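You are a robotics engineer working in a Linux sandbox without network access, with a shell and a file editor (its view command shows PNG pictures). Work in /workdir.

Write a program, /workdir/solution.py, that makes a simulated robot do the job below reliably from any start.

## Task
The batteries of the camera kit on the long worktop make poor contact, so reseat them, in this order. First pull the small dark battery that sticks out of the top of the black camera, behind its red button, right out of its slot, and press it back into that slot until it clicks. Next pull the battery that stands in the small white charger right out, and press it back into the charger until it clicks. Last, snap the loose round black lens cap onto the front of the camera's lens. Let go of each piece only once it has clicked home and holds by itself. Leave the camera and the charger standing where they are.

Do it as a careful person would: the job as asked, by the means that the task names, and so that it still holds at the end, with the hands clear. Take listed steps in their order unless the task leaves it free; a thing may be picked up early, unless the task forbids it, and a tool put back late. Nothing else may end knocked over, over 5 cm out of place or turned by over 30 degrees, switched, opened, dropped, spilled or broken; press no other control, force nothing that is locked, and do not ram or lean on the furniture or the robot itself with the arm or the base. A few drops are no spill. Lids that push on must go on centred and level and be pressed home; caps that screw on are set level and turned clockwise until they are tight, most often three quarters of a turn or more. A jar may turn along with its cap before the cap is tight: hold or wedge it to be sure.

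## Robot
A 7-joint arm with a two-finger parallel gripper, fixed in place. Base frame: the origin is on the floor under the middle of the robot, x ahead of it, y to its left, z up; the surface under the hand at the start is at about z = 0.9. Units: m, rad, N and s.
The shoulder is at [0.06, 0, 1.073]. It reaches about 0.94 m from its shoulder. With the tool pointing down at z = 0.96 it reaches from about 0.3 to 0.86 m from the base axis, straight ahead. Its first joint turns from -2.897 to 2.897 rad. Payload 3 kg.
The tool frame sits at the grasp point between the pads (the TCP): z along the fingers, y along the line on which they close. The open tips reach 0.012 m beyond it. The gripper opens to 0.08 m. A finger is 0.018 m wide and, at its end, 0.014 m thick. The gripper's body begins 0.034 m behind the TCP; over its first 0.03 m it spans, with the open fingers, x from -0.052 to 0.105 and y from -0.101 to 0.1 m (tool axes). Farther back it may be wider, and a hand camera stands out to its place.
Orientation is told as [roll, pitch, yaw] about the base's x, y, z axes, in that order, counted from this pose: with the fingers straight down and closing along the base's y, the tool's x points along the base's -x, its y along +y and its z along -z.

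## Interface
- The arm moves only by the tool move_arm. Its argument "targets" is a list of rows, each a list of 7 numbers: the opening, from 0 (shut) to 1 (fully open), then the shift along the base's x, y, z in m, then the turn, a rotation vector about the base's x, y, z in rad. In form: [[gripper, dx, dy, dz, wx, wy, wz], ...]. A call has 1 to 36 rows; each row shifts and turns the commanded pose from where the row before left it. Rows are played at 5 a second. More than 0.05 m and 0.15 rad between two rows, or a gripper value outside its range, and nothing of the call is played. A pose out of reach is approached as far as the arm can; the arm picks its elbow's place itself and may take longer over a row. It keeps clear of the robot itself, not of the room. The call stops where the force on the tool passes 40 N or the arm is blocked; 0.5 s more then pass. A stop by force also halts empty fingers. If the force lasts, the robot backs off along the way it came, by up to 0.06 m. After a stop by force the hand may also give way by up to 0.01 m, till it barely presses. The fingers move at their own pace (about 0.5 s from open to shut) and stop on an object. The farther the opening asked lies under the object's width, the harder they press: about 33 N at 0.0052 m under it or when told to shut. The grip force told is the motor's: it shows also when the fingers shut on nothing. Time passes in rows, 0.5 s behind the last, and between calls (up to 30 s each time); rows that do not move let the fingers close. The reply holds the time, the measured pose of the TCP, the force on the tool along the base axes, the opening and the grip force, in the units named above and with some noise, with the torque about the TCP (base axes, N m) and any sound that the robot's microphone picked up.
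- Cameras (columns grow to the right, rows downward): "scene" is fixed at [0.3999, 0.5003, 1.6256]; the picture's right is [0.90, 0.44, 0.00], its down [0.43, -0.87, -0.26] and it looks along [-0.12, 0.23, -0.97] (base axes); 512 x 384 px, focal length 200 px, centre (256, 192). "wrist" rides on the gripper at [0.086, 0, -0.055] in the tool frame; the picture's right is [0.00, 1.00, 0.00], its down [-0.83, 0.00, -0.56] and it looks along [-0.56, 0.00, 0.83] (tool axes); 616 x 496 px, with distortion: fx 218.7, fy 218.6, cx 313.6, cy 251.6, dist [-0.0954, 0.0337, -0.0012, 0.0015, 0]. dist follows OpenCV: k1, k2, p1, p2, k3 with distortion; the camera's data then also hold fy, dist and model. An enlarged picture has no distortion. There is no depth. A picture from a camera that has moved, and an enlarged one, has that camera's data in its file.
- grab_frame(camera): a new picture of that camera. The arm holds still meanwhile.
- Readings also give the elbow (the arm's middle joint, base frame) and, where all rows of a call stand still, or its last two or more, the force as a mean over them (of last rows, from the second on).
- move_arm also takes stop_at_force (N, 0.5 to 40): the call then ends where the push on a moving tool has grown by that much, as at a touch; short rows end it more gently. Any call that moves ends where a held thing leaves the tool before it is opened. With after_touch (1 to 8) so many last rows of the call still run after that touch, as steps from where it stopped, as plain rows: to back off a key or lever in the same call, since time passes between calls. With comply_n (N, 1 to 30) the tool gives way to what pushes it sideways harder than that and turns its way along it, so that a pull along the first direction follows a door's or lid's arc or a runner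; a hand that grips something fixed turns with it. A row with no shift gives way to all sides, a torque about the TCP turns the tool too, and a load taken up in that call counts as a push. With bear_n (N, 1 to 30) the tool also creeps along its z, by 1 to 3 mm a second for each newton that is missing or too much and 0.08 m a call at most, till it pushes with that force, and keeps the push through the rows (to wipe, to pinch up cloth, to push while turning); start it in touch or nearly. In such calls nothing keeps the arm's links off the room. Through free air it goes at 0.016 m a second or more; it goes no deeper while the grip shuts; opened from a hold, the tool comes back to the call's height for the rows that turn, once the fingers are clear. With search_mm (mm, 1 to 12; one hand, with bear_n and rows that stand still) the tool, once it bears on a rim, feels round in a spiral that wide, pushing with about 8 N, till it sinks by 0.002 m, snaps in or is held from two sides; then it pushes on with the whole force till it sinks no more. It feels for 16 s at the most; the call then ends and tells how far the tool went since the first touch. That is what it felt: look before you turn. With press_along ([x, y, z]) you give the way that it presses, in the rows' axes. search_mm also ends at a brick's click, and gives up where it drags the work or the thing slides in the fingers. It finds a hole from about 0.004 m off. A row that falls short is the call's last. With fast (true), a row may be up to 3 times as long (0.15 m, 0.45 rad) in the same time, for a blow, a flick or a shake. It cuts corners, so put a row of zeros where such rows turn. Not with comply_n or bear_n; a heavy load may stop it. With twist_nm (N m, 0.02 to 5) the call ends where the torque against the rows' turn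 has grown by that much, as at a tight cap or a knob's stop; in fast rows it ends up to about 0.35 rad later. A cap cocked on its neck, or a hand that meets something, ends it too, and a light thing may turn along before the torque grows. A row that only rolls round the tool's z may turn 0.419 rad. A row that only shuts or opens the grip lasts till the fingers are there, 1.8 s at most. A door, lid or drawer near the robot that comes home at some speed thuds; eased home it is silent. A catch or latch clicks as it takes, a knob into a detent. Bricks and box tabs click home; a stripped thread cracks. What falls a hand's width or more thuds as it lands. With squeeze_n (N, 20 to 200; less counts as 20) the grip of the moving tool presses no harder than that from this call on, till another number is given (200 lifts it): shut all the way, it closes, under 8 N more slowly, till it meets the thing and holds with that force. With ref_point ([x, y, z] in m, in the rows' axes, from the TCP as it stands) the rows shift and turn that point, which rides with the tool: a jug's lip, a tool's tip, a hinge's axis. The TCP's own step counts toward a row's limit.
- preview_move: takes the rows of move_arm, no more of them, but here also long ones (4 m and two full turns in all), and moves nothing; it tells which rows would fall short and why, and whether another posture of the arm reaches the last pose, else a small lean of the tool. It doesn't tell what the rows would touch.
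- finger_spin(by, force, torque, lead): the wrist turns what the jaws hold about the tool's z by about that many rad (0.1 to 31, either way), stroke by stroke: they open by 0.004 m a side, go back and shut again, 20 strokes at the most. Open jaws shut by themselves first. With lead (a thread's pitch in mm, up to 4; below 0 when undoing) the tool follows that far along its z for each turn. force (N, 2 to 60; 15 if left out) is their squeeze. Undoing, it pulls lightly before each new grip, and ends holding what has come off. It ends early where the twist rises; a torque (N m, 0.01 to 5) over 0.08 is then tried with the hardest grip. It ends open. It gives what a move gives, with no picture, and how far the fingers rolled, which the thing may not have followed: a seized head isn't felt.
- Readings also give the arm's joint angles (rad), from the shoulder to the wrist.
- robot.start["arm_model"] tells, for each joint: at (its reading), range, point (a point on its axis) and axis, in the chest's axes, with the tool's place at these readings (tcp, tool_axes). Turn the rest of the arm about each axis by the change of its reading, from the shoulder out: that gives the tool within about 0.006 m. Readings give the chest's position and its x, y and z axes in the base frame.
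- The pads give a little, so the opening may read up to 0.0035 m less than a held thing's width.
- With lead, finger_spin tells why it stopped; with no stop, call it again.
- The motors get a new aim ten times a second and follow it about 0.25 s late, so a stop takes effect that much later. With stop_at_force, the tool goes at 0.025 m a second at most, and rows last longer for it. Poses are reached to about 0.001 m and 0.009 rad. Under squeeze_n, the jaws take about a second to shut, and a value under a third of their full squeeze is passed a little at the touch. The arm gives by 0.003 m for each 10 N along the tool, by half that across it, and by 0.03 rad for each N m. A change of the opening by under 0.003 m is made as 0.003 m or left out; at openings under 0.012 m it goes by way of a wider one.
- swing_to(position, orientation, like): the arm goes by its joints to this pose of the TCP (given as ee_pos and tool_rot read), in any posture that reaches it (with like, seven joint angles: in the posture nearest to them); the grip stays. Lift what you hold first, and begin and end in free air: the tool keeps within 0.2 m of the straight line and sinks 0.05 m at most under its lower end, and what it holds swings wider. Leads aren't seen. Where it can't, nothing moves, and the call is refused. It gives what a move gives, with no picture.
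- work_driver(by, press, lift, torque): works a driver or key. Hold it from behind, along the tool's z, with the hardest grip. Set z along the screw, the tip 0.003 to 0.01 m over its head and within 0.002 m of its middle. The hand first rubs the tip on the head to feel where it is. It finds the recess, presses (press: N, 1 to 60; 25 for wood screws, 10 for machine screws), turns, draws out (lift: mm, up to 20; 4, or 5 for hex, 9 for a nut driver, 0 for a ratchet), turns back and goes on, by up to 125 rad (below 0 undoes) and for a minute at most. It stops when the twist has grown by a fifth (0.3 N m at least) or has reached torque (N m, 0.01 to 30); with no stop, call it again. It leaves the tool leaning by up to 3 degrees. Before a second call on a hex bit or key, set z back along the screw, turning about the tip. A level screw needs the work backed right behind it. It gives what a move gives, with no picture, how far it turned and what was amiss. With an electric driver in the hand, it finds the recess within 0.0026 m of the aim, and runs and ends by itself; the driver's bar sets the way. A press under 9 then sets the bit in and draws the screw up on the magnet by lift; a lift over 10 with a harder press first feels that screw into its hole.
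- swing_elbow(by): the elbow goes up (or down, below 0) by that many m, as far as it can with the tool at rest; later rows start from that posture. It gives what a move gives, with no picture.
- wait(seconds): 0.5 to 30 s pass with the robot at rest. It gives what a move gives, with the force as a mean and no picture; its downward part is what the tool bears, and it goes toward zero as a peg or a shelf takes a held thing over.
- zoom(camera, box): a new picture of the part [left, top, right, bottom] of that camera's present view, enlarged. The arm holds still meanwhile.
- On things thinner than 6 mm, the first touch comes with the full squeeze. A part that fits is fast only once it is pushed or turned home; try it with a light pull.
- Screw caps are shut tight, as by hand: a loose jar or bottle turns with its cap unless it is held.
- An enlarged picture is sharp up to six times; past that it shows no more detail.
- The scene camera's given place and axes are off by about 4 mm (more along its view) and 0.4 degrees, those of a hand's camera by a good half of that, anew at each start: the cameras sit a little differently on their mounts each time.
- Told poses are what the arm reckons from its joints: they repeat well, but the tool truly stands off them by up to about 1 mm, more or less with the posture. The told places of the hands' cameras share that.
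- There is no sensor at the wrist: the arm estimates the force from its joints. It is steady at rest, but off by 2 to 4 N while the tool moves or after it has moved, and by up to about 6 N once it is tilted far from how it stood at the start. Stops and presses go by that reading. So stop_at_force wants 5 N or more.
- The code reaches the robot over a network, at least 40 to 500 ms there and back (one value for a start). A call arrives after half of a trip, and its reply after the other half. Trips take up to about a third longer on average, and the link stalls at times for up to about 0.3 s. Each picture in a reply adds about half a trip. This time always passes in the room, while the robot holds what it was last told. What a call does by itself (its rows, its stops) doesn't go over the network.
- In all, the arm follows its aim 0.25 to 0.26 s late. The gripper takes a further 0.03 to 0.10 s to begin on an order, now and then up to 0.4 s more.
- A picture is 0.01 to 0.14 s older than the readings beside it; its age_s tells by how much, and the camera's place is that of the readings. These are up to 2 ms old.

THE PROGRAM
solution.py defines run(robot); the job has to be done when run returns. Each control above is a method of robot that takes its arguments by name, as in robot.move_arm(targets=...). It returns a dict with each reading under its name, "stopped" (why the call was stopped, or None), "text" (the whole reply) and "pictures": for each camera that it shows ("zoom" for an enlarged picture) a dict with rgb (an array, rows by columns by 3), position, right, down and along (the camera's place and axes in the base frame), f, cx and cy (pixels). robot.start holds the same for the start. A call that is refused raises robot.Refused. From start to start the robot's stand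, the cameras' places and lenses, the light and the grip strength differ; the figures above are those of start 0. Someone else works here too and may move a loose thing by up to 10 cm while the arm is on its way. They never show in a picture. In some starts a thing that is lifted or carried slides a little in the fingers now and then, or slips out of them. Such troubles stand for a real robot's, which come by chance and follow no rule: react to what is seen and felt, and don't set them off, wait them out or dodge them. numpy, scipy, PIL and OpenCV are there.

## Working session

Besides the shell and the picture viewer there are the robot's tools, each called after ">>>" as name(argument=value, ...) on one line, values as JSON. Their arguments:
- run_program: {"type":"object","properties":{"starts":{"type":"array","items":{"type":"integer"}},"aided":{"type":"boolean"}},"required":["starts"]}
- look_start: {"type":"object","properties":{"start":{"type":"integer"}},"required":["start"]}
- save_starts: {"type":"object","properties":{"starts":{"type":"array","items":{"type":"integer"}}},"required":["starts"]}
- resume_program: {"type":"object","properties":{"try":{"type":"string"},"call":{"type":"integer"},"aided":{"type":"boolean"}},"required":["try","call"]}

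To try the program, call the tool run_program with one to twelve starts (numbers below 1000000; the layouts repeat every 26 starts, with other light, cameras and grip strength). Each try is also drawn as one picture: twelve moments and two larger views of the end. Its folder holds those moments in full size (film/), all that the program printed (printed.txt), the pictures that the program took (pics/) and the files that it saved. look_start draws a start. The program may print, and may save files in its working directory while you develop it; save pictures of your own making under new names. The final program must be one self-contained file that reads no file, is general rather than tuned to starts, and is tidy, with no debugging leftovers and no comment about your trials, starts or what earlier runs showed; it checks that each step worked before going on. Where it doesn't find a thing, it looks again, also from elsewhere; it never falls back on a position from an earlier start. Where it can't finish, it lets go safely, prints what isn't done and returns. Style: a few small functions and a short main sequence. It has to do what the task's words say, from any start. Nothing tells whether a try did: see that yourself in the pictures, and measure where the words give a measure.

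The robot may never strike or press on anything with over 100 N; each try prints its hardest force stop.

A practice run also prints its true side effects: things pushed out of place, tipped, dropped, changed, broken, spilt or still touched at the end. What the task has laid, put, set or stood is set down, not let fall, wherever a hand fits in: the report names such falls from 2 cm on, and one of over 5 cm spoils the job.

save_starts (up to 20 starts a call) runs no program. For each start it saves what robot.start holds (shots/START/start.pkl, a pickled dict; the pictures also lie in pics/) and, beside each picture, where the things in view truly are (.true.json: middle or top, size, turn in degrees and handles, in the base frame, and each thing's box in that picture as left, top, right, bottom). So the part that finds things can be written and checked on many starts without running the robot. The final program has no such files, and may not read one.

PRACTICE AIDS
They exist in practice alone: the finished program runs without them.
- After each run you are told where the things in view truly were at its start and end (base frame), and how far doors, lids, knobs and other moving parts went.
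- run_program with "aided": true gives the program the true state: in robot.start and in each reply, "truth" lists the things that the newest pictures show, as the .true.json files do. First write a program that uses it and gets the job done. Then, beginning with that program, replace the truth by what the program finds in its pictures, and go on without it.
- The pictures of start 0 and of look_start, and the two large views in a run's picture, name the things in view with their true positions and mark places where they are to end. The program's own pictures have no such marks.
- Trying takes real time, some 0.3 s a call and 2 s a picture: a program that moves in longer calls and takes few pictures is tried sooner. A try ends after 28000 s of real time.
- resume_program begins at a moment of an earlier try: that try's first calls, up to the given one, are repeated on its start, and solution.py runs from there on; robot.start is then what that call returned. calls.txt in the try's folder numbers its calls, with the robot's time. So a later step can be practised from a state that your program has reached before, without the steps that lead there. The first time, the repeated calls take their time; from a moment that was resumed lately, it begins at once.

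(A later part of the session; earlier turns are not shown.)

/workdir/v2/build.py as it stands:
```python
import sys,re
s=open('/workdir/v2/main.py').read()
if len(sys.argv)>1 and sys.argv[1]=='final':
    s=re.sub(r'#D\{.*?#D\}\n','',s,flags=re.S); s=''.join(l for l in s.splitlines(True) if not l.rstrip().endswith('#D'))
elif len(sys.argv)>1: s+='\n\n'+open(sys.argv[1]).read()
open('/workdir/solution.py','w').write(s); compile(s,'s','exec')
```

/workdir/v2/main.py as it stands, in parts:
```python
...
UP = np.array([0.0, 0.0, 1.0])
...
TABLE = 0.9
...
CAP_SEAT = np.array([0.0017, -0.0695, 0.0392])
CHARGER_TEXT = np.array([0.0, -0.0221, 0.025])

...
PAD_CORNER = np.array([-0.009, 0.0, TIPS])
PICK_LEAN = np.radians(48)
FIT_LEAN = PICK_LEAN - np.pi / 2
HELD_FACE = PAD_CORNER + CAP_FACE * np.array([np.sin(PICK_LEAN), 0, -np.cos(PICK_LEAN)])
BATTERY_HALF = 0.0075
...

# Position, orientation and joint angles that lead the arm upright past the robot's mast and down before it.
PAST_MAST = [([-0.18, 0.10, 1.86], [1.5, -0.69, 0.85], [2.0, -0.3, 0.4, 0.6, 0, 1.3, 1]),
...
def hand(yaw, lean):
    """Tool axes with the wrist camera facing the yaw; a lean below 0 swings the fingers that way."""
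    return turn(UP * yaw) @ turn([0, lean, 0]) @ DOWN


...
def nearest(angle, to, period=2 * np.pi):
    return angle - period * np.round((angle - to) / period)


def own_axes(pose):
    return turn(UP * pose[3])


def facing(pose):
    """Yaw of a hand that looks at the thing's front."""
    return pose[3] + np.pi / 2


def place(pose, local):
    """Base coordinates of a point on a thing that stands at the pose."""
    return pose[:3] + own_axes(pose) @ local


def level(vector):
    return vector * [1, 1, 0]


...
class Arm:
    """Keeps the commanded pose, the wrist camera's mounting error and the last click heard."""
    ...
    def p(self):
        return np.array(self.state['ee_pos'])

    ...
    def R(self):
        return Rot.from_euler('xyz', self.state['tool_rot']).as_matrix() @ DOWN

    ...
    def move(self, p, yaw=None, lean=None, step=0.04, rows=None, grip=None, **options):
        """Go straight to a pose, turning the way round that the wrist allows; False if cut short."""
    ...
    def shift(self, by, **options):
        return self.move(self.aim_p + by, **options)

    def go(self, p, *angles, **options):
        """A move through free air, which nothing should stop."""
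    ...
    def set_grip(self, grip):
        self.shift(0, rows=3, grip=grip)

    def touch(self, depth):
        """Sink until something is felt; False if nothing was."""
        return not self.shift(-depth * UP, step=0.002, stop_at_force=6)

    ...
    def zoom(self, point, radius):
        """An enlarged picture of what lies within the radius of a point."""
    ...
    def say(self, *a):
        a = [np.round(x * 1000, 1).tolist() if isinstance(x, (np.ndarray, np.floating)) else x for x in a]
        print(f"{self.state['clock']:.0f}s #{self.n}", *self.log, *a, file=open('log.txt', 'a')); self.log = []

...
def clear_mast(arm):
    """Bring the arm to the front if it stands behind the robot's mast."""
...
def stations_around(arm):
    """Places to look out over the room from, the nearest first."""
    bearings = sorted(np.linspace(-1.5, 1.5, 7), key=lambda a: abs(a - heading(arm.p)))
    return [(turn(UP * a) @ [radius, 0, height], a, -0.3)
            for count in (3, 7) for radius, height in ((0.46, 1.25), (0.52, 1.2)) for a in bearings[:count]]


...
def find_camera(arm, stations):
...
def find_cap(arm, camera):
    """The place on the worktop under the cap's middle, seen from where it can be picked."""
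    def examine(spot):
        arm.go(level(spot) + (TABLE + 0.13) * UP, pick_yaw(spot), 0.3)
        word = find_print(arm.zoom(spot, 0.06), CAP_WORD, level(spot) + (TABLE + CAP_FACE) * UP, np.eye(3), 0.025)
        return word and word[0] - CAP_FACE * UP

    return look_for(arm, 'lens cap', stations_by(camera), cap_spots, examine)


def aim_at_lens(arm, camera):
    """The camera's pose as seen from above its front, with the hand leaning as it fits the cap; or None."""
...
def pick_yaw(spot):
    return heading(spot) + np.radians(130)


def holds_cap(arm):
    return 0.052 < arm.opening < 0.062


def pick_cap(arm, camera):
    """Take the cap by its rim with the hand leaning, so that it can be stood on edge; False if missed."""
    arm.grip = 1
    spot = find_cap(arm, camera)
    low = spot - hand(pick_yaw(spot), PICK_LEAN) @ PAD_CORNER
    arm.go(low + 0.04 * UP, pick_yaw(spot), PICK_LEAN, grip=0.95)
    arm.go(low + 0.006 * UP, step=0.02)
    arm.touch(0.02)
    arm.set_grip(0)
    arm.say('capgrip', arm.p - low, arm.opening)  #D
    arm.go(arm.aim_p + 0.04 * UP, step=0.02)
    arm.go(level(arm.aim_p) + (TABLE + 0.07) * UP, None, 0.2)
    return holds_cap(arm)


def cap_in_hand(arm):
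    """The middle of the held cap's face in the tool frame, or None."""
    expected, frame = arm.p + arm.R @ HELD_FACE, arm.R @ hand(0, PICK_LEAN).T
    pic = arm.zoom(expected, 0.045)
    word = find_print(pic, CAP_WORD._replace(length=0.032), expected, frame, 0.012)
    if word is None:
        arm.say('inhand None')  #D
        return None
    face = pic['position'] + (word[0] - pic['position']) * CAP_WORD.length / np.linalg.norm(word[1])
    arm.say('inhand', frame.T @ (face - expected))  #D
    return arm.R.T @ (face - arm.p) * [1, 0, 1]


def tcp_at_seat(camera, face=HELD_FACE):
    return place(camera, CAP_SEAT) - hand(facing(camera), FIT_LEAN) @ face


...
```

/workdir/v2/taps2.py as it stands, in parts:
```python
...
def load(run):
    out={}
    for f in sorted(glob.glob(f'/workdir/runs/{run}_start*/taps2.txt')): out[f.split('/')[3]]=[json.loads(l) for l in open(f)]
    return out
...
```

View /workdir/m.png

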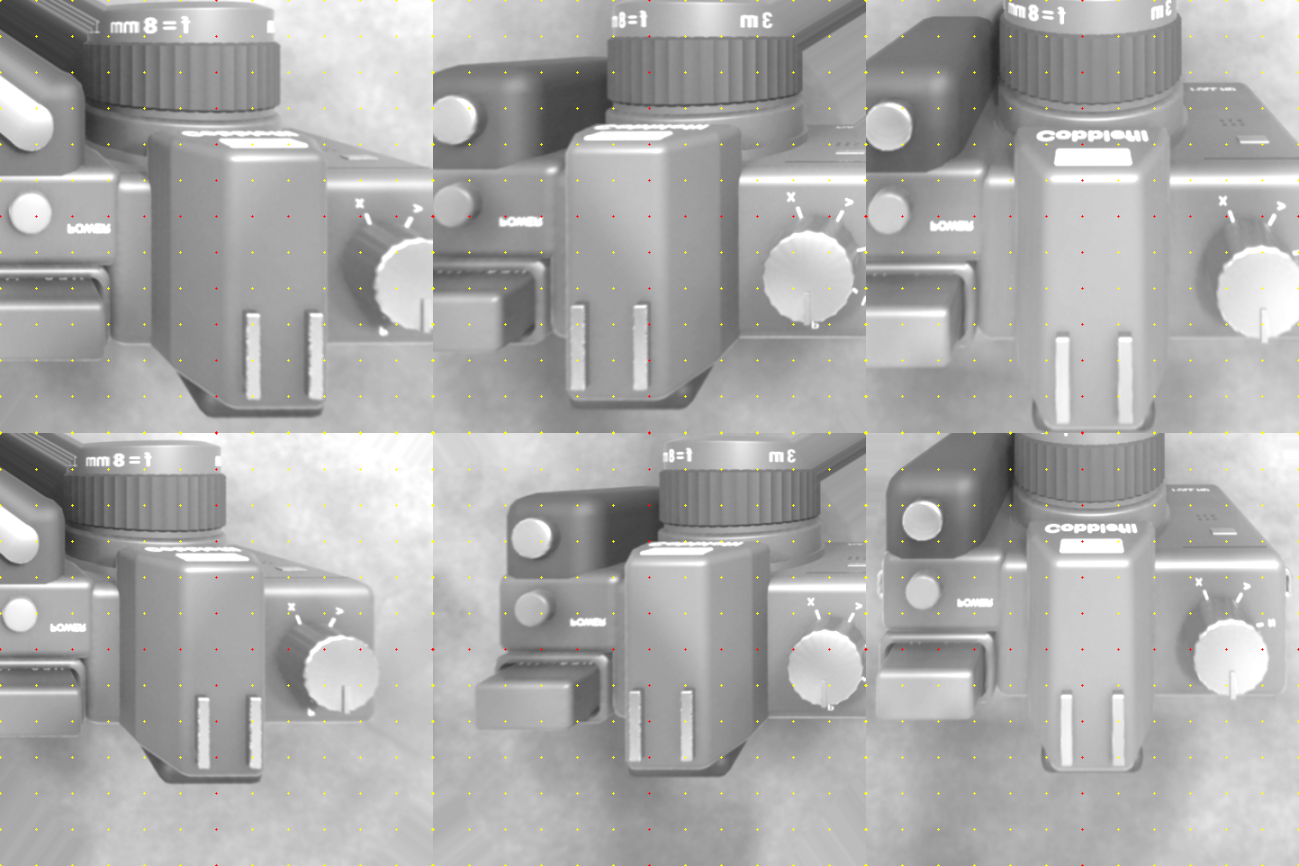

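```bash
cd /workdir/v2; cp main.py main_065.py; python - <<'E'
s=open('main.py').read()
a=s.index('def pick_cap('); b=s.index('def cap_in_hand(')
s=s[:a]+'''def lower_to(arm, spot):
    """Bring the leaning hand down on the worktop so that the cap's place between the fingers is at the spot."""
    low = spot - hand(pick_yaw(spot), PICK_LEAN) @ PAD_CORNER
    arm.go(low + 0.04 * UP, pick_yaw(spot), PICK_LEAN)
    arm.go(low + 0.006 * UP, step=0.02)
    arm.touch(0.02)


def rise(arm):
    arm.go(arm.aim_p + 0.04 * UP, step=0.02)
    arm.go(level(arm.aim_p) + (TABLE + 0.07) * UP, None, 0.2)


def pick_cap(arm, camera):
    """Take the cap by its rim with the hand leaning, so that it can be stood on edge; returns where it lay."""
    arm.grip = 0.95
    spot = find_cap(arm, camera)
    lower_to(arm, spot)
    arm.set_grip(0)
    arm.say('capgrip', np.zeros(3), arm.opening)  #D
    rise(arm)
    return spot


def put_cap_down(arm, spot):
    arm.go(level(arm.aim_p) + (TABLE + 0.16) * UP)
    arm.go(spot + 0.1 * UP, pick_yaw(spot), 0.2)
    lower_to(arm, spot)
    arm.set_grip(0.95)
    rise(arm)


def slide_home(arm, camera, home):
    """Take the camera by the hump on its top and slide it back to where it stood."""
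    arm.go(place(camera, HUMP + 0.05 * UP), facing(camera), HUMP_LEAN, grip=0.66)
    arm.shift(level(place(camera, HUMP) - arm.p))
    if not arm.touch(0.05):
        arm.set_grip(0)
        arm.say('hump', arm.opening, arm.state['force'])  #D
        arm.move(place(home, HUMP), facing(home), step=0.006)
        arm.say('slid', arm.opening, arm.state['force'])  #D
        arm.set_grip(0.66)
    arm.go(arm.aim_p + 0.05 * UP, step=0.02)


'''+s[b:]
s=s.replace("CHARGER_TEXT = np","HUMP = np.array([0.002, -0.016, 0.090])\nCHARGER_TEXT = np",1)
s=s.replace("HELD_FACE = PAD","HUMP_LEAN = -0.4\nHELD_FACE = PAD",1)
open('main.py','w').write(s)
E
cat > t8.py <<'E'
def run(robot):
    try: run2(robot)
    except Failed as e: print('failed',e)
def run2(robot):
    import json
    arm=Arm(robot); clear_mast(arm)
    camera=find_camera(arm, stations_around(arm))
    rng=np.random.default_rng(int(abs(robot.start['ee_pos'][0])*1e4)+SEED)
    arm.go(place(camera, [0, -0.12, 0.2]))
    camera=home=aim_at_lens(arm,camera)
    def true():
        t=arm.truth['camera']; return np.r_[t['centre'][:2],TABLE,np.radians(t['yaw'])]
    def peek():
        keep=arm.keep; arm.keep=lambda p:None; arm.zoom(place(camera,0.04*UP),0.1); arm.keep=keep
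    spot=pick_cap(arm,camera); picks=0
    for trial in range(N):
        seen=aim_at_lens(arm,camera); n0=arm.n
        if seen is None: print('lost'); return
        if np.linalg.norm((seen-home)[:2])>0.05 or abs(nearest(seen[3]-home[3],0))>0.25 or not holds_cap(arm):
            if holds_cap(arm): put_cap_down(arm,spot)
            arm.go(place(seen,[0,-0.1,0.16]))
            slide_home(arm,seen,home); before=seen; camera=home
            seen=aim_at_lens(arm,home)
            if seen is None: print('lost2'); return
            arm.say('restored',(before-home)[:2],round(57.3*nearest(before[3]-home[3],0),1),(seen-home)[:2],round(57.3*nearest(seen[3]-home[3],0),1))
            spot=pick_cap(arm,seen); picks+=1
            if not holds_cap(arm): return
        camera=seen; K=own_axes(camera); ahead=K[:,1]; arm.latched=False
        du,dz,back,over=PAR(rng)
        for off in ([du,-back-0.04,0.03],[du,-back-0.025,dz],[du,-back,dz]): arm.go(tcp_at_seat(camera)+K@off,facing(camera),FIT_LEAN,step=0.025)
        face=cap_in_hand(arm)
        if face is None: print('noface'); return
        target=tcp_at_seat(camera,face)+K@[du,0,dz]
        stroke=target-(0.75*arm.p+0.25*arm.aim_p)
        rec=dict(n=n0,picks=picks,camera=camera.tolist(),face=face.tolist(),du=du,dz=dz,back=back,over=over,p0=arm.p.tolist(),aim0=arm.aim_p.tolist(),R0=arm.R.tolist(),stroke=stroke.tolist(),target=target.tolist(),f0=arm.state['force'],t0=arm.state['clock'],tilt=arm.truth.get('lens cap',{}).get('tilt'),cam0=arm.truth['camera'],cap0=arm.truth.get('lens cap'))
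        arm.shift(stroke*(1+over/np.linalg.norm(stroke)),yaw=facing(camera),lean=FIT_LEAN,rows=1,fast=True)
        rec.update(ok=arm.latched,p1=arm.p.tolist(),R1=arm.R.tolist(),f1=arm.state['force'],q=arm.state['joint angles'],t1=arm.state['clock'],text=[l for l in arm.state['text'].splitlines() if l.startswith('heard')],stopped=arm.state['stopped'])
        peek(); rec['cam1']=arm.truth['camera']; rec['cap1']=arm.truth.get('lens cap')
        rec['late']=None
        if not arm.latched:
            steps=[('wait',[0,0,0],0,0),('up',[0,1,1.5],0,0),('down',[0,1,-3],0,0),('mid',[0,1,1.5],0,0),('yaw+',[0,1,0],0.04,0),('yaw-',[0,1,0],-0.04,0),('lean+',[0,1,0],0,0.04),('lean-',[0,1,0],0,-0.04),('back1',[0,-1.5,0],0,0),('back2',[0,-1.5,0],0,0)]
            for name,d,y,l in steps:
                arm.move(arm.aim_p+K@np.array(d)/1000,facing(camera)+y,FIT_LEAN+l,rows=1)
                if arm.latched: rec['late']=name; break
        if not arm.latched:
            arm.go(arm.aim_p-0.03*ahead,step=0.015)
            if arm.latched: rec['late']='retreat'
        if arm.latched:
            arm.shift(0.001*UP); arm.move(tcp_at_seat(home,face)+0.001*UP,yaw=facing(home),rows=10); rec['drag']=arm.latched
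            ahead=own_axes(home)[:,1]
            for k in range(6):
                if arm.latched: arm.shift([-0.01*UP-0.06*ahead,-0.014*UP-0.06*ahead,-0.012*UP-0.08*ahead][k%3],yaw=facing(home),rows=1,fast=True)
                if arm.latched: arm.move(tcp_at_seat(home,face),yaw=facing(home),rows=12)
        print(json.dumps(rec),file=open('taps2.txt','a'))
        if arm.latched: print('stuck'); return
        peek(); camera=true()
N=14
SEED=1
PAR=lambda r:(r.uniform(-.001,.001),r.uniform(-.0005,.0013),[0.055,0.075][r.integers(2)],[0.02,0.028,0.036][r.integers(3)])
E
python build.py t8.py; sed -n 340,356p main.py
```

```text
    def say(self, *a):
        a = [np.round(x * 1000, 1).tolist() if isinstance(x, (np.ndarray, np.floating)) else x for x in a]
        print(f"{self.state['clock']:.0f}s #{self.n}", *self.log, *a, file=open('log.txt', 'a')); self.log = []

    def off(self, name, pose):
        t = self.truth.get(name)
        return '' if t is None or pose is None else f"err{np.round(1000 * own_axes(pose).T @ (pose[:3] - t['centre']), 1)[:2]}/{np.degrees(nearest(pose[3] - np.radians(t['yaw']), 0)):.1f}"


def caller():
    import sys
    f = sys._getframe(1)
    while 'self' in f.f_locals or f.f_code.co_name.startswith('<'): f = f.f_back
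    return f.f_code.co_name
#D}
```

>>> run_program(starts=[46,48], aided=true)

```text
start 46: the program ran to its end; ended at 331 s after 272 calls; force stops 0; side effects: camera was pushed out of place; camera/cap is still touched; picture: runs/066_start46/film.png
truly, at the start (base frame, m): camera middle [0.31, 0.676, 0.948], turned 0.0 degrees; battery charger middle [0.1, 0.726, 0.921], turned 0.0 degrees; lens focus ring middle [0.312, 0.632, 0.937], turned to 0.0 degrees (shut 0.0, open 90.0); shutter button middle [0.258, 0.649, 0.973], slid to -0.0 (shut 0.0, open 0.002); camera power button middle [0.258, 0.672, 0.973], slid to -0.0 (shut 0.0, open 0.002); mode dial middle [0.354, 0.687, 0.978], turned to 0.0 degrees (shut 0.0, open 200.0); camera battery middle [0.261, 0.699, 0.962], turned 0.0 degrees; lens cap middle [0.5, 0.5, 0.905], turned 0.0 degrees
truly, at the end (base frame, m): camera middle [0.314, 0.618, 0.952], turned 0.0 degrees; battery charger middle [0.1, 0.726, 0.921], turned 0.0 degrees; lens cap middle [0.315, 0.552, 0.931], turned 44.0 degrees; shutter button middle [0.262, 0.588, 0.975], slid to -0.0 (shut 0.0, open 0.002); mode dial middle [0.359, 0.625, 0.981], turned to 0.0 degrees (shut 0.0, open 200.0); camera battery middle [0.265, 0.639, 0.971], turned 0.0 degrees; top drawer middle [0.368, 0.528, 0.769], slid to 0.0 (shut 0.0, open 0.475); spare battery middle [0.1, 0.732, 0.947], turned 0.0 degrees; teaspoon middle [0.58, 0.61, 0.907], turned 10.0 degrees; second drawer middle [0.368, 0.528, 0.628], slid to 0.0 (shut 0.0, open 0.475); battery charger cord middle [0.119, 0.9, 0.935]
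truly, parts that move: lens focus ring turns from 0 (shut) to 90 (open) degrees: 0 at the start, 0 to 22.3 on the way, 22.3 at the end; shutter button slides from 0 (shut) to 2 (open) mm: -0 at the start, -0 to -0 on the way, -0 at the end; camera power button slides from 0 (shut) to 2 (open) mm: -0 at the start, -0 to -0 on the way, -0 at the end; mode dial turns from 0 (shut) to 200 (open) degrees: 0 at the start, 0 to 0 on the way, 0 at the end; top drawer slides from 0 (shut) to 475 (open) mm: 0 at the start, 0 to 0 on the way, 0 at the end; kettle lid turns from 0 (shut) to 82 (open) degrees: -0 at the start, -0 to -0 on the way, -0 at the end; second drawer slides from 0 (shut) to 475 (open) mm: 0 at the start, 0 to 0 on the way, 0 at the end; kettle switch turns from 0 (shut) to 14 (open) degrees: 0 at the start, 0 to 0 on the way, 0 at the end

start 48: the program ran to its end; ended at 388 s after 324 calls; force stops 0; side effects: camera/cap is still touched; picture: runs/066_start48/film.png
truly, at the start (base frame, m): camera middle [0.31, 0.676, 0.948], turned 0.0 degrees; battery charger middle [0.1, 0.726, 0.921], turned 0.0 degrees; lens focus ring middle [0.312, 0.632, 0.937], turned to 0.0 degrees (shut 0.0, open 90.0); shutter button middle [0.258, 0.649, 0.973], slid to -0.0 (shut 0.0, open 0.002); camera power button middle [0.258, 0.672, 0.973], slid to -0.0 (shut 0.0, open 0.002)
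truly, at the end (base frame, m): camera middle [0.306, 0.699, 0.948], turned 6.0 degrees; battery charger middle [0.1, 0.726, 0.921], turned 0.0 degrees; lens cap middle [0.31, 0.598, 0.938], turned 12.0 degrees; shutter button middle [0.257, 0.667, 0.973], slid to -0.0 (shut 0.0, open 0.002); top drawer middle [0.368, 0.528, 0.769], slid to 0.0 (shut 0.0, open 0.475); spare battery middle [0.1, 0.732, 0.947], turned 0.0 degrees; teaspoon middle [0.58, 0.61, 0.907], turned 10.0 degrees; second drawer middle [0.368, 0.528, 0.628], slid to 0.0 (shut 0.0, open 0.475); battery charger cord middle [0.119, 0.9, 0.935]
truly, parts that move: lens focus ring turns from 0 (shut) to 90 (open) degrees: 0 at the start, 0 to 19.5 on the way, 19.5 at the end; shutter button slides from 0 (shut) to 2 (open) mm: -0 at the start, -0 to -0 on the way, -0 at the end; camera power button slides from 0 (shut) to 2 (open) mm: -0 at the start, -0 to -0 on the way, -0 at the end; mode dial turns from 0 (shut) to 200 (open) degrees: 0 at the start, 0 to 0 on the way, 0 at the end; top drawer slides from 0 (shut) to 475 (open) mm: 0 at the start, 0 to 0 on the way, 0 at the end; kettle lid turns from 0 (shut) to 82 (open) degrees: -0 at the start, -0 to -0 on the way, -0 at the end; second drawer slides from 0 (shut) to 475 (open) mm: 0 at the start, 0 to 0 on the way, 0 at the end; kettle switch turns from 0 (shut) to 14 (open) degrees: 0 at the start, 0 to 0 on the way, 0 at the end
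```

```bash
cd /workdir/v2; cat > taps2.py <<'E'
import sys,json,glob,numpy as np,main as M
def load(run):
    out={}
    for f in sorted(glob.glob(f'/workdir/runs/{run}_start*/taps2.txt')): out[f.split('/')[3]]=[json.loads(l) for l in open(f)]
    return out
def gap(r):
    K=M.own_axes(r['camera']); end=K.T@(np.array(r['p1'])-r['target'])*1e3
    cam=K.T@(np.array(r['cam1']['centre'])-r['camera'][:3])*1e3
    return end,cam
if __name__=='__main__':
  for name,rs in load(sys.argv[1]).items():
    print(name,sum(r['ok'] for r in rs),'of',len(rs))
    o=[]
    for r in rs:
        end,cam=gap(r)
        o.append(f"{'OK' if r['ok'] else '--'+str(r.get('late') or '')} d({r['du']*1e3:.1f},{r['dz']*1e3:.1f}) g{cam[1]-end[1]:.0f} {r['back']*1e3:.0f}/{r['over']*1e3:.0f} y{M.nearest(r['cam1']['yaw']-np.degrees(r['camera'][3]),0,360):.0f}")
    print('  '+' | '.join(o))
E
python taps2.py 066; cat ../runs/066_start*/printed.txt; grep -h -E "hump|slid|restored|capgrip" ../runs/066_start*/log.txt | cut -c1-200
```

```text
066_start46 11 of 14
  OK d(0.3,0.2) g2 55/36 y1 | OK d(0.8,0.3) g2 75/20 y1 | OK d(-0.2,-0.4) g2 55/20 y1 | OK d(0.1,-0.2) g2 75/20 y1 | OK d(-1.0,0.8) g2 75/28 y1 | OK d(0.5,1.0) g3 75/36 y1 | OK d(-0.5,0.4) g2 75/28 y0 | OK d(0.0,1.2) g2 55/36 y1 | -- d(0.1,0.0) g4 55/20 y3 | -- d(0.9,-0.3) g4 55/36 y5 | OK d(0.2,0.5) g3 55/20 y-0 | OK d(-0.2,-0.1) g2 55/36 y1 | -- d(0.7,-0.2) g15 75/28 y7 | OK d(0.0,-0.3) g3 55/20 y-0
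066_start48 7 of 14
  --down d(0.6,-0.4) g1 55/28 y-0 | -- d(0.5,0.4) g3 75/20 y2 | OK d(-0.2,-0.1) g1 55/28 y0 | -- d(-0.1,-0.4) g4 75/36 y4 | OK d(-0.3,-0.4) g2 55/20 y0 | OK d(-0.7,0.7) g1 75/36 y1 | -- d(0.5,0.2) g3 75/20 y1 | OK d(-0.7,0.4) g2 75/20 y0 | -- d(0.7,1.2) g9 75/36 y6 | OK d(-0.5,0.6) g1 55/28 y0 | OK d(0.1,0.6) g2 55/36 y0 | -- d(0.4,-0.4) g3 75/28 y3 | OK d(0.1,0.7) g3 75/36 y0 | -- d(-0.0,0.1) g8 75/20 y6
31s #8 capgrip [0.0, 0.0, 0.0] 0.0573
163s #25 hump 0.0387 [-0.8, -1.3, 0.9]
166s #25 slid 0.0387 [-0.2, -3.2, 2.7]
170s #26 restored [0.7, -55.1] -100.0 [0.0, -0.4] 300.0
182s #28 capgrip [0.0, 0.0, 0.0] 0.0576
250s #32 hump 0.0387 [0.7, -0.5, 4.7]
253s #32 slid 0.0381 [0.4, 3.0, 7.1]
258s #33 restored [-11.7, 73.8] 8400.0 [-1.3, 24.6] -1800.0
271s #35 capgrip [0.0, 0.0, 0.0] 0.0573
30s #8 capgrip [0.0, 0.0, 0.0] 0.0573
94s #13 hump 0.0387 [2.0, 0.4, -1.1]
96s #13 slid 0.0384 [2.0, 0.7, 4.3]
101s #14 restored [-2.8, 61.1] 3300.0 [0.1, 24.5] -2600.0
113s #16 capgrip [0.0, 0.0, 0.0] 0.0576
173s #20 hump 0.0394 [1.1, -0.5, 1.3]
176s #20 slid 0.039 [1.1, 2.1, 5.8]
181s #21 restored [-4.3, 59.5] 3800.0 [0.6, 26.5] -3700.0
193s #23 capgrip [0.0, 0.0, 0.0] 0.0573
296s #33 hump 0.039 [0.6, -2.5, 1.0]
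299s #33 slid 0.0387 [1.4, 3.5, 5.2]
304s #34 restored [-9.1, 84.0] 7000.0 [0.4, 28.3] -3200.0
316s #36 capgrip [0.0, 0.0, 0.0] 0.0576
```

```bash
cd /workdir/v2; python - <<'E'
s=open('main.py').read()
s=s.replace("""        arm.move(place(home, HUMP), facing(home), step=0.006)
        arm.say('slid', arm.opening, arm.state['force'])  #D
""","""        arm.shift(0.004 * UP, rows=2)
        arm.move(place(home, HUMP + 0.004 * UP), facing(home), step=0.006)
        arm.say('slid', arm.opening, arm.state['force'])  #D
        arm.shift(-0.004 * UP, rows=2)
""")
open('main.py','w').write(s)
s=open('t8.py').read()
s=s.replace("round(57.3*nearest(before[3]-home[3],0),1)","float(round(57.3*nearest(before[3]-home[3],0),1))").replace("round(57.3*nearest(seen[3]-home[3],0),1)","float(round(57.3*nearest(seen[3]-home[3],0),1))")
s=s[:s.index('N=14')]+"N=18\nSEED=2\nPAR=lambda r:(r.uniform(-.0018,.0008),r.uniform(-.0005,.0013),[0.04,0.055,0.07][r.integers(3)],[0.02,0.028,0.036][r.integers(3)])\n"
open('t8.py','w').write(s)
E
python build.py t8.py
```

```text
(no output)
```

>>> run_program(starts=[46,48,49,52,56,53], aided=true)

```text
start 46: the program ran to its end; ended at 504 s after 403 calls; force stops 0; side effects: camera/cap is still touched; picture: runs/067_start46/film.png
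truly, at the start (base frame, m): camera middle [0.31, 0.676, 0.948], turned 0.0 degrees; battery charger middle [0.1, 0.726, 0.921], turned 0.0 degrees; lens focus ring middle [0.312, 0.632, 0.937], turned to 0.0 degrees (shut 0.0, open 90.0); shutter button middle [0.258, 0.649, 0.973], slid to -0.0 (shut 0.0, open 0.002); camera power button middle [0.258, 0.672, 0.973], slid to -0.0 (shut 0.0, open 0.002); mode dial middle [0.354, 0.687, 0.978], turned to 0.0 degrees (shut 0.0, open 200.0); camera battery middle [0.261, 0.699, 0.962], turned 0.0 degrees; lens cap middle [0.5, 0.5, 0.905], turned 0.0 degrees
truly, at the end (base frame, m): camera middle [0.311, 0.678, 0.948], turned 0.0 degrees; battery charger middle [0.1, 0.726, 0.921], turned 0.0 degrees; lens cap middle [0.312, 0.61, 0.937], turned -1.0 degrees; shutter button middle [0.259, 0.651, 0.973], slid to -0.0 (shut 0.0, open 0.002); mode dial middle [0.355, 0.689, 0.978], turned to 0.0 degrees (shut 0.0, open 200.0); camera battery middle [0.262, 0.702, 0.962], turned 0.0 degrees; top drawer middle [0.368, 0.528, 0.769], slid to 0.0 (shut 0.0, open 0.475); spare battery middle [0.1, 0.732, 0.947], turned 0.0 degrees; teaspoon middle [0.58, 0.61, 0.907], turned 10.0 degrees; second drawer middle [0.368, 0.528, 0.628], slid to 0.0 (shut 0.0, open 0.475); battery charger cord middle [0.119, 0.9, 0.935]; kettle base cord middle [0.582, 0.948, 0.93]
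truly, parts that move: lens focus ring turns from 0 (shut) to 90 (open) degrees: 0 at the start, 0 to 22.9 on the way, 22.9 at the end; shutter button slides from 0 (shut) to 2 (open) mm: -0 at the start, -0 to -0 on the way, -0 at the end; camera power button slides from 0 (shut) to 2 (open) mm: -0 at the start, -0 to -0 on the way, -0 at the end; mode dial turns from 0 (shut) to 200 (open) degrees: 0 at the start, 0 to 0 on the way, 0 at the end; top drawer slides from 0 (shut) to 475 (open) mm: 0 at the start, 0 to 0 on the way, 0 at the end; kettle lid turns from 0 (shut) to 82 (open) degrees: -0 at the start, -0 to -0 on the way, -0 at the end; second drawer slides from 0 (shut) to 475 (open) mm: 0 at the start, 0 to 0 on the way, 0 at the end; kettle switch turns from 0 (shut) to 14 (open) degrees: 0 at the start, 0 to 0 on the way, 0 at the end

start 48: the program ran to its end; ended at 312 s after 294 calls; force stops 0; side effects: camera was pushed out of place; camera/cap is still touched; picture: runs/067_start48/film.png
truly, at the start (base frame, m): camera middle [0.31, 0.676, 0.948], turned 0.0 degrees; battery charger middle [0.1, 0.726, 0.921], turned 0.0 degrees; lens focus ring middle [0.312, 0.632, 0.937], turned to 0.0 degrees (shut 0.0, open 90.0); shutter button middle [0.258, 0.649, 0.973], slid to -0.0 (shut 0.0, open 0.002); camera power button middle [0.258, 0.672, 0.973], slid to -0.0 (shut 0.0, open 0.002)
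truly, at the end (base frame, m): camera middle [0.31, 0.747, 0.948], turned 0.0 degrees; battery charger middle [0.1, 0.726, 0.921], turned 0.0 degrees; lens cap middle [0.313, 0.609, 0.936], turned -5.0 degrees; shutter button middle [0.258, 0.72, 0.973], slid to -0.0 (shut 0.0, open 0.002); top drawer middle [0.368, 0.528, 0.769], slid to 0.0 (shut 0.0, open 0.475); spare battery middle [0.1, 0.732, 0.947], turned 0.0 degrees; teaspoon middle [0.58, 0.61, 0.907], turned 10.0 degrees; second drawer middle [0.368, 0.528, 0.628], slid to 0.0 (shut 0.0, open 0.475); battery charger cord middle [0.119, 0.9, 0.935]; kettle base cord middle [0.582, 0.948, 0.93]
truly, parts that move: lens focus ring turns from 0 (shut) to 90 (open) degrees: 0 at the start, 0 to 13.5 on the way, 13.4 at the end; shutter button slides from 0 (shut) to 2 (open) mm: -0 at the start, -0 to -0 on the way, -0 at the end; camera power button slides from 0 (shut) to 2 (open) mm: -0 at the start, -0 to -0 on the way, -0 at the end; mode dial turns from 0 (shut) to 200 (open) degrees: 0 at the start, 0 to 0 on the way, 0 at the end; top drawer slides from 0 (shut) to 475 (open) mm: 0 at the start, 0 to 0 on the way, 0 at the end; kettle lid turns from 0 (shut) to 82 (open) degrees: -0 at the start, -0 to -0 on the way, -0 at the end; second drawer slides from 0 (shut) to 475 (open) mm: 0 at the start, 0 to 0 on the way, 0 at the end; kettle switch turns from 0 (shut) to 14 (open) degrees: 0 at the start, 0 to 0 on the way, 0 at the end

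start 49: the program ran to its end; ended at 276 s after 237 calls; force stops 1, the hardest at 46 N; side effects: camera is still touched; camera lens is still touched; picture: runs/067_start49/film.png
truly, at the start (base frame, m): camera middle [0.31, 0.676, 0.948], turned 0.0 degrees; battery charger middle [0.1, 0.726, 0.921], turned 0.0 degrees; lens focus ring middle [0.312, 0.632, 0.937], turned to 0.0 degrees (shut 0.0, open 90.0); shutter button middle [0.258, 0.649, 0.973], slid to -0.0 (shut 0.0, open 0.002); camera power button middle [0.258, 0.672, 0.973], slid to -0.0 (shut 0.0, open 0.002); mode dial middle [0.354, 0.687, 0.978], turned to 0.0 degrees (shut 0.0, open 200.0); lens cap middle [0.5, 0.5, 0.905], turned 0.0 degrees
truly, at the end (base frame, m): camera middle [0.312, 0.679, 0.948], turned 2.0 degrees; battery charger middle [0.1, 0.726, 0.921], turned 0.0 degrees; lens focus ring middle [0.316, 0.635, 0.937], turned to 17.4 degrees (shut 0.0, open 90.0); camera power button middle [0.26, 0.673, 0.973], slid to -0.0 (shut 0.0, open 0.002); camera battery middle [0.263, 0.701, 0.962], turned 2.0 degrees; shutter button middle [0.261, 0.65, 0.973], slid to -0.0 (shut 0.0, open 0.002); next button middle [0.257, 0.713, 0.93], slid to -0.0 (shut 0.0, open 0.002); mode dial middle [0.356, 0.691, 0.978], turned to 0.0 degrees (shut 0.0, open 200.0); lens cap middle [0.311, 0.567, 0.904], turned 83.0 degrees; top drawer middle [0.368, 0.528, 0.769], slid to 0.0 (shut 0.0, open 0.475); teaspoon middle [0.58, 0.61, 0.907], turned 10.0 degrees; battery charger plug middle [0.13, 1.001, 1.07], turned 0.0 degrees; second drawer middle [0.368, 0.528, 0.628], slid to 0.0 (shut 0.0, open 0.475); kettle base cord middle [0.582, 0.948, 0.93];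 kettle base plug middle [0.52, 1.001, 1.07], turned 0.0 degrees
truly, parts that move: lens focus ring turns from 0 (shut) to 90 (open) degrees: 0 at the start, 0 to 19.4 on the way, 17.4 at the end; shutter button slides from 0 (shut) to 2 (open) mm: -0 at the start, -0 to -0 on the way, -0 at the end; camera power button slides from 0 (shut) to 2 (open) mm: -0 at the start, -0 to -0 on the way, -0 at the end; mode dial turns from 0 (shut) to 200 (open) degrees: 0 at the start, 0 to 0 on the way, 0 at the end; top drawer slides from 0 (shut) to 475 (open) mm: 0 at the start, 0 to 0 on the way, 0 at the end; kettle lid turns from 0 (shut) to 82 (open) degrees: -0 at the start, -0 to -0 on the way, -0 at the end; second drawer slides from 0 (shut) to 475 (open) mm: 0 at the start, 0 to 0 on the way, 0 at the end; kettle switch turns from 0 (shut) to 14 (open) degrees: 0 at the start, 0 to 0 on the way, 0 at the end
failed the way is blocked

start 52: the program ran to its end; ended at 71 s after 46 calls; force stops 1, the hardest at 46 N; side effects: camera is still touched; picture: runs/067_start52/film.png
truly, at the start (base frame, m): camera middle [0.36, 0.626, 0.948], turned 0.0 degrees; battery charger middle [0.15, 0.676, 0.921], turned 0.0 degrees; lens focus ring middle [0.362, 0.582, 0.937], turned to 0.0 degrees (shut 0.0, open 90.0); shutter button middle [0.308, 0.599, 0.973], slid to -0.0 (shut 0.0, open 0.002); camera battery middle [0.311, 0.649, 0.962], turned 0.0 degrees; spare battery middle [0.15, 0.682, 0.947], turned 0.0 degrees; mode dial middle [0.404, 0.637, 0.978], turned to 0.0 degrees (shut 0.0, open 200.0); jar of corn flakes middle [0.152, 0.899, 1.342], turned 9.0 degrees
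truly, at the end (base frame, m): camera middle [0.361, 0.627, 0.948], turned 0.0 degrees; lens focus ring middle [0.363, 0.583, 0.937], turned to 0.0 degrees (shut 0.0, open 90.0); lens cap middle [0.394, 0.534, 0.905], turned -25.0 degrees; mode dial middle [0.405, 0.638, 0.978], turned to 0.0 degrees (shut 0.0, open 200.0); top drawer middle [0.418, 0.478, 0.769], slid to 0.0 (shut 0.0, open 0.475); teaspoon middle [0.63, 0.56, 0.907], turned 10.0 degrees; second drawer middle [0.418, 0.478, 0.628], slid to 0.0 (shut 0.0, open 0.475); kettle base cord middle [0.632, 0.898, 0.93]; kettle middle [0.777, 0.75, 1.014], turned 180.0 degrees
truly, parts that move: lens focus ring turns from 0 (shut) to 90 (open) degrees: 0 at the start, 0 to 0 on the way, 0 at the end; shutter button slides from 0 (shut) to 2 (open) mm: -0 at the start, -0 to -0 on the way, -0 at the end; mode dial turns from 0 (shut) to 200 (open) degrees: 0 at the start, 0 to 0 on the way, 0 at the end; top drawer slides from 0 (shut) to 475 (open) mm: 0 at the start, 0 to 0 on the way, 0 at the end; camera power button slides from 0 (shut) to 2 (open) mm: -0 at the start, -0 to -0 on the way, -0 at the end; kettle lid turns from 0 (shut) to 82 (open) degrees: -0 at the start, -0 to -0 on the way, -0 at the end; second drawer slides from 0 (shut) to 475 (open) mm: 0 at the start, 0 to 0 on the way, 0 at the end; kettle switch turns from 0 (shut) to 14 (open) degrees: 0 at the start, 0 to 0 on the way, 0 at the end
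failed the way is blocked

start 56: the program ran to its end; ended at 424 s after 374 calls; force stops 0; side effects: camera was pushed out of place; camera/cap is still touched; picture: runs/067_start56/film.png
truly, at the start (base frame, m): camera middle [0.36, 0.626, 0.948], turned 0.0 degrees; battery charger middle [0.15, 0.676, 0.921], turned 0.0 degrees; lens focus ring middle [0.362, 0.582, 0.937], turned to 0.0 degrees (shut 0.0, open 90.0); tea towel middle [-0.152, 0.69, 0.903], its own corners [[-0.266, 0.523, 0.901], [-0.261, 0.525, 0.903], [-0.262, 0.532, 0.904], [-0.262, 0.536, 0.906]], 27% lying open
truly, at the end (base frame, m): camera middle [0.356, 0.682, 0.948], turned 2.0 degrees; battery charger middle [0.15, 0.676, 0.921], turned 0.0 degrees; lens focus ring middle [0.36, 0.638, 0.937], turned to 21.2 degrees (shut 0.0, open 90.0); lens cap middle [0.361, 0.559, 0.939], turned 7.0 degrees; shutter button middle [0.305, 0.652, 0.973], slid to -0.0 (shut 0.0, open 0.002); mode dial middle [0.4, 0.694, 0.978], turned to 0.0 degrees (shut 0.0, open 200.0); camera battery middle [0.306, 0.703, 0.962], turned 2.0 degrees; spare battery middle [0.15, 0.682, 0.947], turned 0.0 degrees; teaspoon middle [0.63, 0.56, 0.907], turned 10.0 degrees; battery charger cord middle [0.169, 0.85, 0.935]; kettle base cord middle [0.632, 0.898, 0.93]
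truly, parts that move: lens focus ring turns from 0 (shut) to 90 (open) degrees: 0 at the start, 0 to 21.3 on the way, 21.2 at the end; shutter button slides from 0 (shut) to 2 (open) mm: -0 at the start, -0 to -0 on the way, -0 at the end; mode dial turns from 0 (shut) to 200 (open) degrees: 0 at the start, 0 to 0 on the way, 0 at the end; camera power button slides from 0 (shut) to 2 (open) mm: -0 at the start, -0 to -0 on the way, -0 at the end; kettle lid turns from 0 (shut) to 82 (open) degrees: -0 at the start, -0 to -0 on the way, -0 at the end; kettle switch turns from 0 (shut) to 14 (open) degrees: 0 at the start, 0 to 0 on the way, 0 at the end

start 53: the program ran to its end; ended at 60 s after 56 calls; force stops 0; side effects: none; picture: runs/067_start53/film.png
truly, at the start (base frame, m): camera middle [0.676, -0.36, 0.948], turned -90.0 degrees; battery charger middle [0.726, -0.15, 0.921], turned -90.0 degrees; lens focus ring middle [0.632, -0.362, 0.937], turned to 0.0 degrees (shut 0.0, open 90.0); tea towel middle [0.74, 0.152, 0.903], its own corners [[0.573, 0.266, 0.901], [0.575, 0.261, 0.903], [0.582, 0.262, 0.904], [0.586, 0.262, 0.906]], 27% lying open; spare battery middle [0.732, -0.15, 0.947], turned -90.0 degrees
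truly, at the end (base frame, m): camera middle [0.671, -0.359, 0.948], turned -91.0 degrees; battery charger middle [0.726, -0.15, 0.921], turned -90.0 degrees; lens focus ring middle [0.627, -0.361, 0.937], turned to 3.2 degrees (shut 0.0, open 90.0); lens cap middle [0.581, -0.358, 0.905], turned -169.0 degrees; shutter button middle [0.645, -0.307, 0.973], slid to -0.0 (shut 0.0, open 0.002); mode dial middle [0.682, -0.403, 0.978], turned to 0.0 degrees (shut 0.0, open 200.0); camera battery middle [0.695, -0.311, 0.962], turned -91.0 degrees; top drawer middle [0.528, -0.418, 0.769], slid to 0.0 (shut 0.0, open 0.475); spare battery middle [0.732, -0.15, 0.947], turned -90.0 degrees; teaspoon middle [0.61, -0.63, 0.907], turned -80.0 degrees; second drawer middle [0.528, -0.418, 0.628], slid to 0.0 (shut 0.0, open 0.475); battery charger cord middle [0.9, -0.169, 0.935]
truly, parts that move: lens focus ring turns from 0 (shut) to 90 (open) degrees: 0 at the start, 0 to 3.2 on the way, 3.2 at the end; shutter button slides from 0 (shut) to 2 (open) mm: -0 at the start, -0 to -0 on the way, -0 at the end; mode dial turns from 0 (shut) to 200 (open) degrees: 0 at the start, 0 to 0 on the way, 0 at the end; top drawer slides from 0 (shut) to 475 (open) mm: 0 at the start, 0 to 0 on the way, 0 at the end; camera power button slides from 0 (shut) to 2 (open) mm: -0 at the start, -0 to -0 on the way, -0 at the end; kettle lid turns from 0 (shut) to 82 (open) degrees: -0 at the start, -0 to -0 on the way, -0 at the end; second drawer slides from 0 (shut) to 475 (open) mm: 0 at the start, 0 to 0 on the way, 0 at the end; kettle switch turns from 0 (shut) to 14 (open) degrees: 0 at the start, 0 to 0 on the way, 0 at the end
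noface
```

```bash
cd /workdir/v2; python taps2.py 067; cat ../runs/067_start*/printed.txt; grep -h -E "restored" ../runs/067_start*/log.txt | cut -c1-200
```

```text
067_start46 12 of 18
  -- d(0.6,0.1) g5 55/36 y3 | -- d(0.3,0.9) g20 70/36 y1 | OK d(-0.2,0.2) g2 70/20 y-0 | OK d(-0.4,1.3) g2 40/28 y0 | OK d(-1.6,0.7) g2 70/36 y1 | OK d(-0.1,-0.3) g2 40/20 y1 | -- d(0.0,0.0) g12 55/28 y15 | -- d(0.1,0.1) g8 40/36 y9 | OK d(-0.0,0.5) g2 40/36 y0 | OK d(0.5,0.5) g3 70/28 y0 | OK d(-0.5,1.0) g1 55/36 y-0 | -- d(0.5,-0.4) g19 70/36 y7 | OK d(-1.6,0.2) g2 40/20 y1 | -- d(-0.2,1.1) g4 55/36 y2 | OK d(0.2,0.1) g2 70/28 y-0 | OK d(-0.5,1.1) g2 40/28 y-0 | OK d(0.7,0.9) g2 70/36 y-0 | OK d(-1.1,1.1) g2 70/20 y0
067_start48 12 of 18
  --up d(-0.8,1.0) g1 40/36 y1 | --wait d(-0.8,-0.2) g2 70/28 y1 | OK d(-1.2,-0.4) g1 40/36 y1 | -- d(-1.0,1.0) g13 40/36 y6 | OK d(-1.1,0.1) g2 55/28 y-0 | OK d(0.2,-0.0) g2 55/20 y0 | -- d(-1.2,1.0) g10 40/28 y4 | -- d(0.3,0.9) g4 70/28 y1 | OK d(-1.6,-0.3) g0 40/28 y0 | OK d(0.3,0.3) g2 70/28 y-1 | OK d(-1.3,-0.2) g2 70/20 y-0 | OK d(-1.0,0.4) g3 55/20 y0 | OK d(-1.4,-0.1) g1 70/20 y-1 | OK d(-0.9,-0.5) g1 55/28 y-1 | OK d(0.3,-0.5) g1 55/20 y0 | OK d(-0.4,1.2) g1 70/36 y-1 | --up d(-1.8,-0.1) g1 70/28 y-0 | OK d(0.0,0.1) g1 70/36 y0
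067_start49 9 of 10
  OK d(-0.9,0.4) g2 40/20 y-0 | OK d(-1.4,0.7) g-1 70/36 y0 | OK d(0.5,1.1) g2 70/36 y0 | OK d(0.7,0.8) g2 55/20 y-0 | -- d(0.1,0.2) g5 70/28 y4 | OK d(-1.1,0.7) g1 40/20 y-0 | OK d(0.6,0.6) g6 55/36 y0 | OK d(0.7,-0.5) g1 55/20 y-0 | OK d(-1.1,-0.2) g2 40/20 y-0 | OK d(0.2,0.1) g1 55/36 y1
067_start53 2 of 2
  OK d(0.3,-0.1) g2 70/20 y0 | OK d(-0.3,0.7) g1 40/36 y-0
067_start56 9 of 18
  OK d(-0.9,0.2) g-0 40/28 y-0 | OK d(-0.3,0.4) g1 40/20 y1 | -- d(0.1,1.1) g2 70/20 y1 | -- d(0.6,0.3) g9 55/36 y14 | OK d(0.5,1.1) g1 70/20 y-0 | -- d(-0.0,-0.3) g8 55/20 y5 | OK d(-0.4,0.6) g1 55/28 y0 | --down d(-0.7,-0.2) g1 70/20 y1 | --wait d(-1.4,-0.1) g1 70/28 y1 | -- d(-1.1,0.8) g3 40/36 y2 | OK d(-0.1,1.3) g1 55/36 y1 | OK d(-1.6,1.1) g2 40/20 y1 | --yaw+ d(-1.0,1.0) g1 55/28 y1 | -- d(0.1,0.0) g9 70/28 y5 | OK d(-1.5,-0.1) g1 40/20 y0 | OK d(-0.6,1.0) g2 40/28 y1 | OK d(-0.3,0.5) g1 70/36 y0 | --up d(0.2,-0.5) g0 55/28 y1
failed the way is blocked
failed the way is blocked
noface
113s #14 restored [-14.9, 98.1] 6.0 [1.5, 9.0] -0.8
231s #27 restored [-5.3, 34.2] 15.1 [1.2, -0.5] 0.3
359s #40 restored [-0.9, 80.0] 6.5 [1.8, 0.9] 0.2
443s #47 restored [-4.3, 65.7] 2.9 [1.2, -0.1] -0.1
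184s #26 restored [-8.2, 65.0] 3.3 [0.6, -0.0] -0.2
90s #14 restored [0.5, -51.7] -0.8 [0.3, -0.9] -0.1
213s #33 restored [-1.3, -1.7] 0.2 [-0.6, -0.3] 0.1
61s #10 restored [0.0, 0.1] 0.1 [0.5, 0.1] 0.3
128s #18 restored [-9.9, 83.6] 16.4 [0.3, 0.9] 0.2
258s #33 restored [-14.1, 86.8] 5.5 [-0.8, -0.8] 0.1
363s #44 restored [-16.5, 67.1] 9.2 [-1.1, -0.8] -0.1
```

```bash
cd /workdir/runs; for s in 52 53 49; do echo == $s; tail -5 067_start$s/log.txt | cut -c1-260; done; sed -n 22,46p 067_start52/calls.txt | cut -c1-200; grep -l -E "left the tool|thud" 0[3-6]*_start*/log.txt | tr '\n' ' '
```

```text
== 52
53s #9 hump 0.0394 [2.3, -0.1, -0.8]
56s #9 slid 0.0391 [0.0, -0.4, -2.3]
61s #10 lens 3 -0.3 err[ 0.3 -0.6]/0.5
61s #10 restored [0.0, 0.1] 0.1 [0.5, 0.1] 0.3
68s #12 examine lens cap [392.1, 535.7, 906.3] True
== 53
37s #10 inhand [0.5, -0.8, -0.3]
44s #11 [run2:snap] [run2:pop] lens 3 -0.9 err[0.8 0.3]/-0.6
48s #12 inhand [0.7, -0.4, -0.6]
54s #13 [run2:snap] [run2:pop] lens 3 -1.1 err[ 1.5 -0.4]/-0.1
59s #14 [run2:stopped in row 6: the held thing left the tool; the commanded pose is ] inhand None
== 49
259s #46 examine lens cap [311.2, 569.4, 906.3] False
262s #47 examine lens cap [-144.8, 633.4, 906.3] False
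263s #48 examine lens cap [-144.8, 667.4, 906.3] False
272s #50 examine lens cap [312.1, 567.4, 906.3] False
274s #51 examine lens cap [268.1, 685.4, 906.3] True
22 32.1 s move_arm
23 33.9 s move_arm
24 35.2 s move_arm
25 37.3 s move_arm
26 39.3 s move_arm
27 42.0 s move_arm
28 42.2 s zoom
29 43.3 s move_arm
30 45.0 s move_arm
31 46.0 s move_arm
32 51.9 s move_arm
33 53.4 s move_arm
34 54.5 s move_arm
35 55.5 s move_arm
36 56.8 s move_arm
37 58.3 s move_arm
38 59.6 s move_arm
39 61.2 s move_arm
40 61.5 s zoom
41 63.8 s move_arm
42 64.0 s grab_frame
43 68.1 s move_arm
44 68.3 s zoom
45 70.1 s move_arm
46 71.2 s move_arm
038_start5/log.txt 041_start0/log.txt 052_start19/log.txt 052_start35/log.txt 063_start47/log.txt 064_start52/log.txt 064_start53/log.txt 064_start54/log.txt 067_start49/log.txt 067_start52/log.txt 067_start53/log.txt 
```

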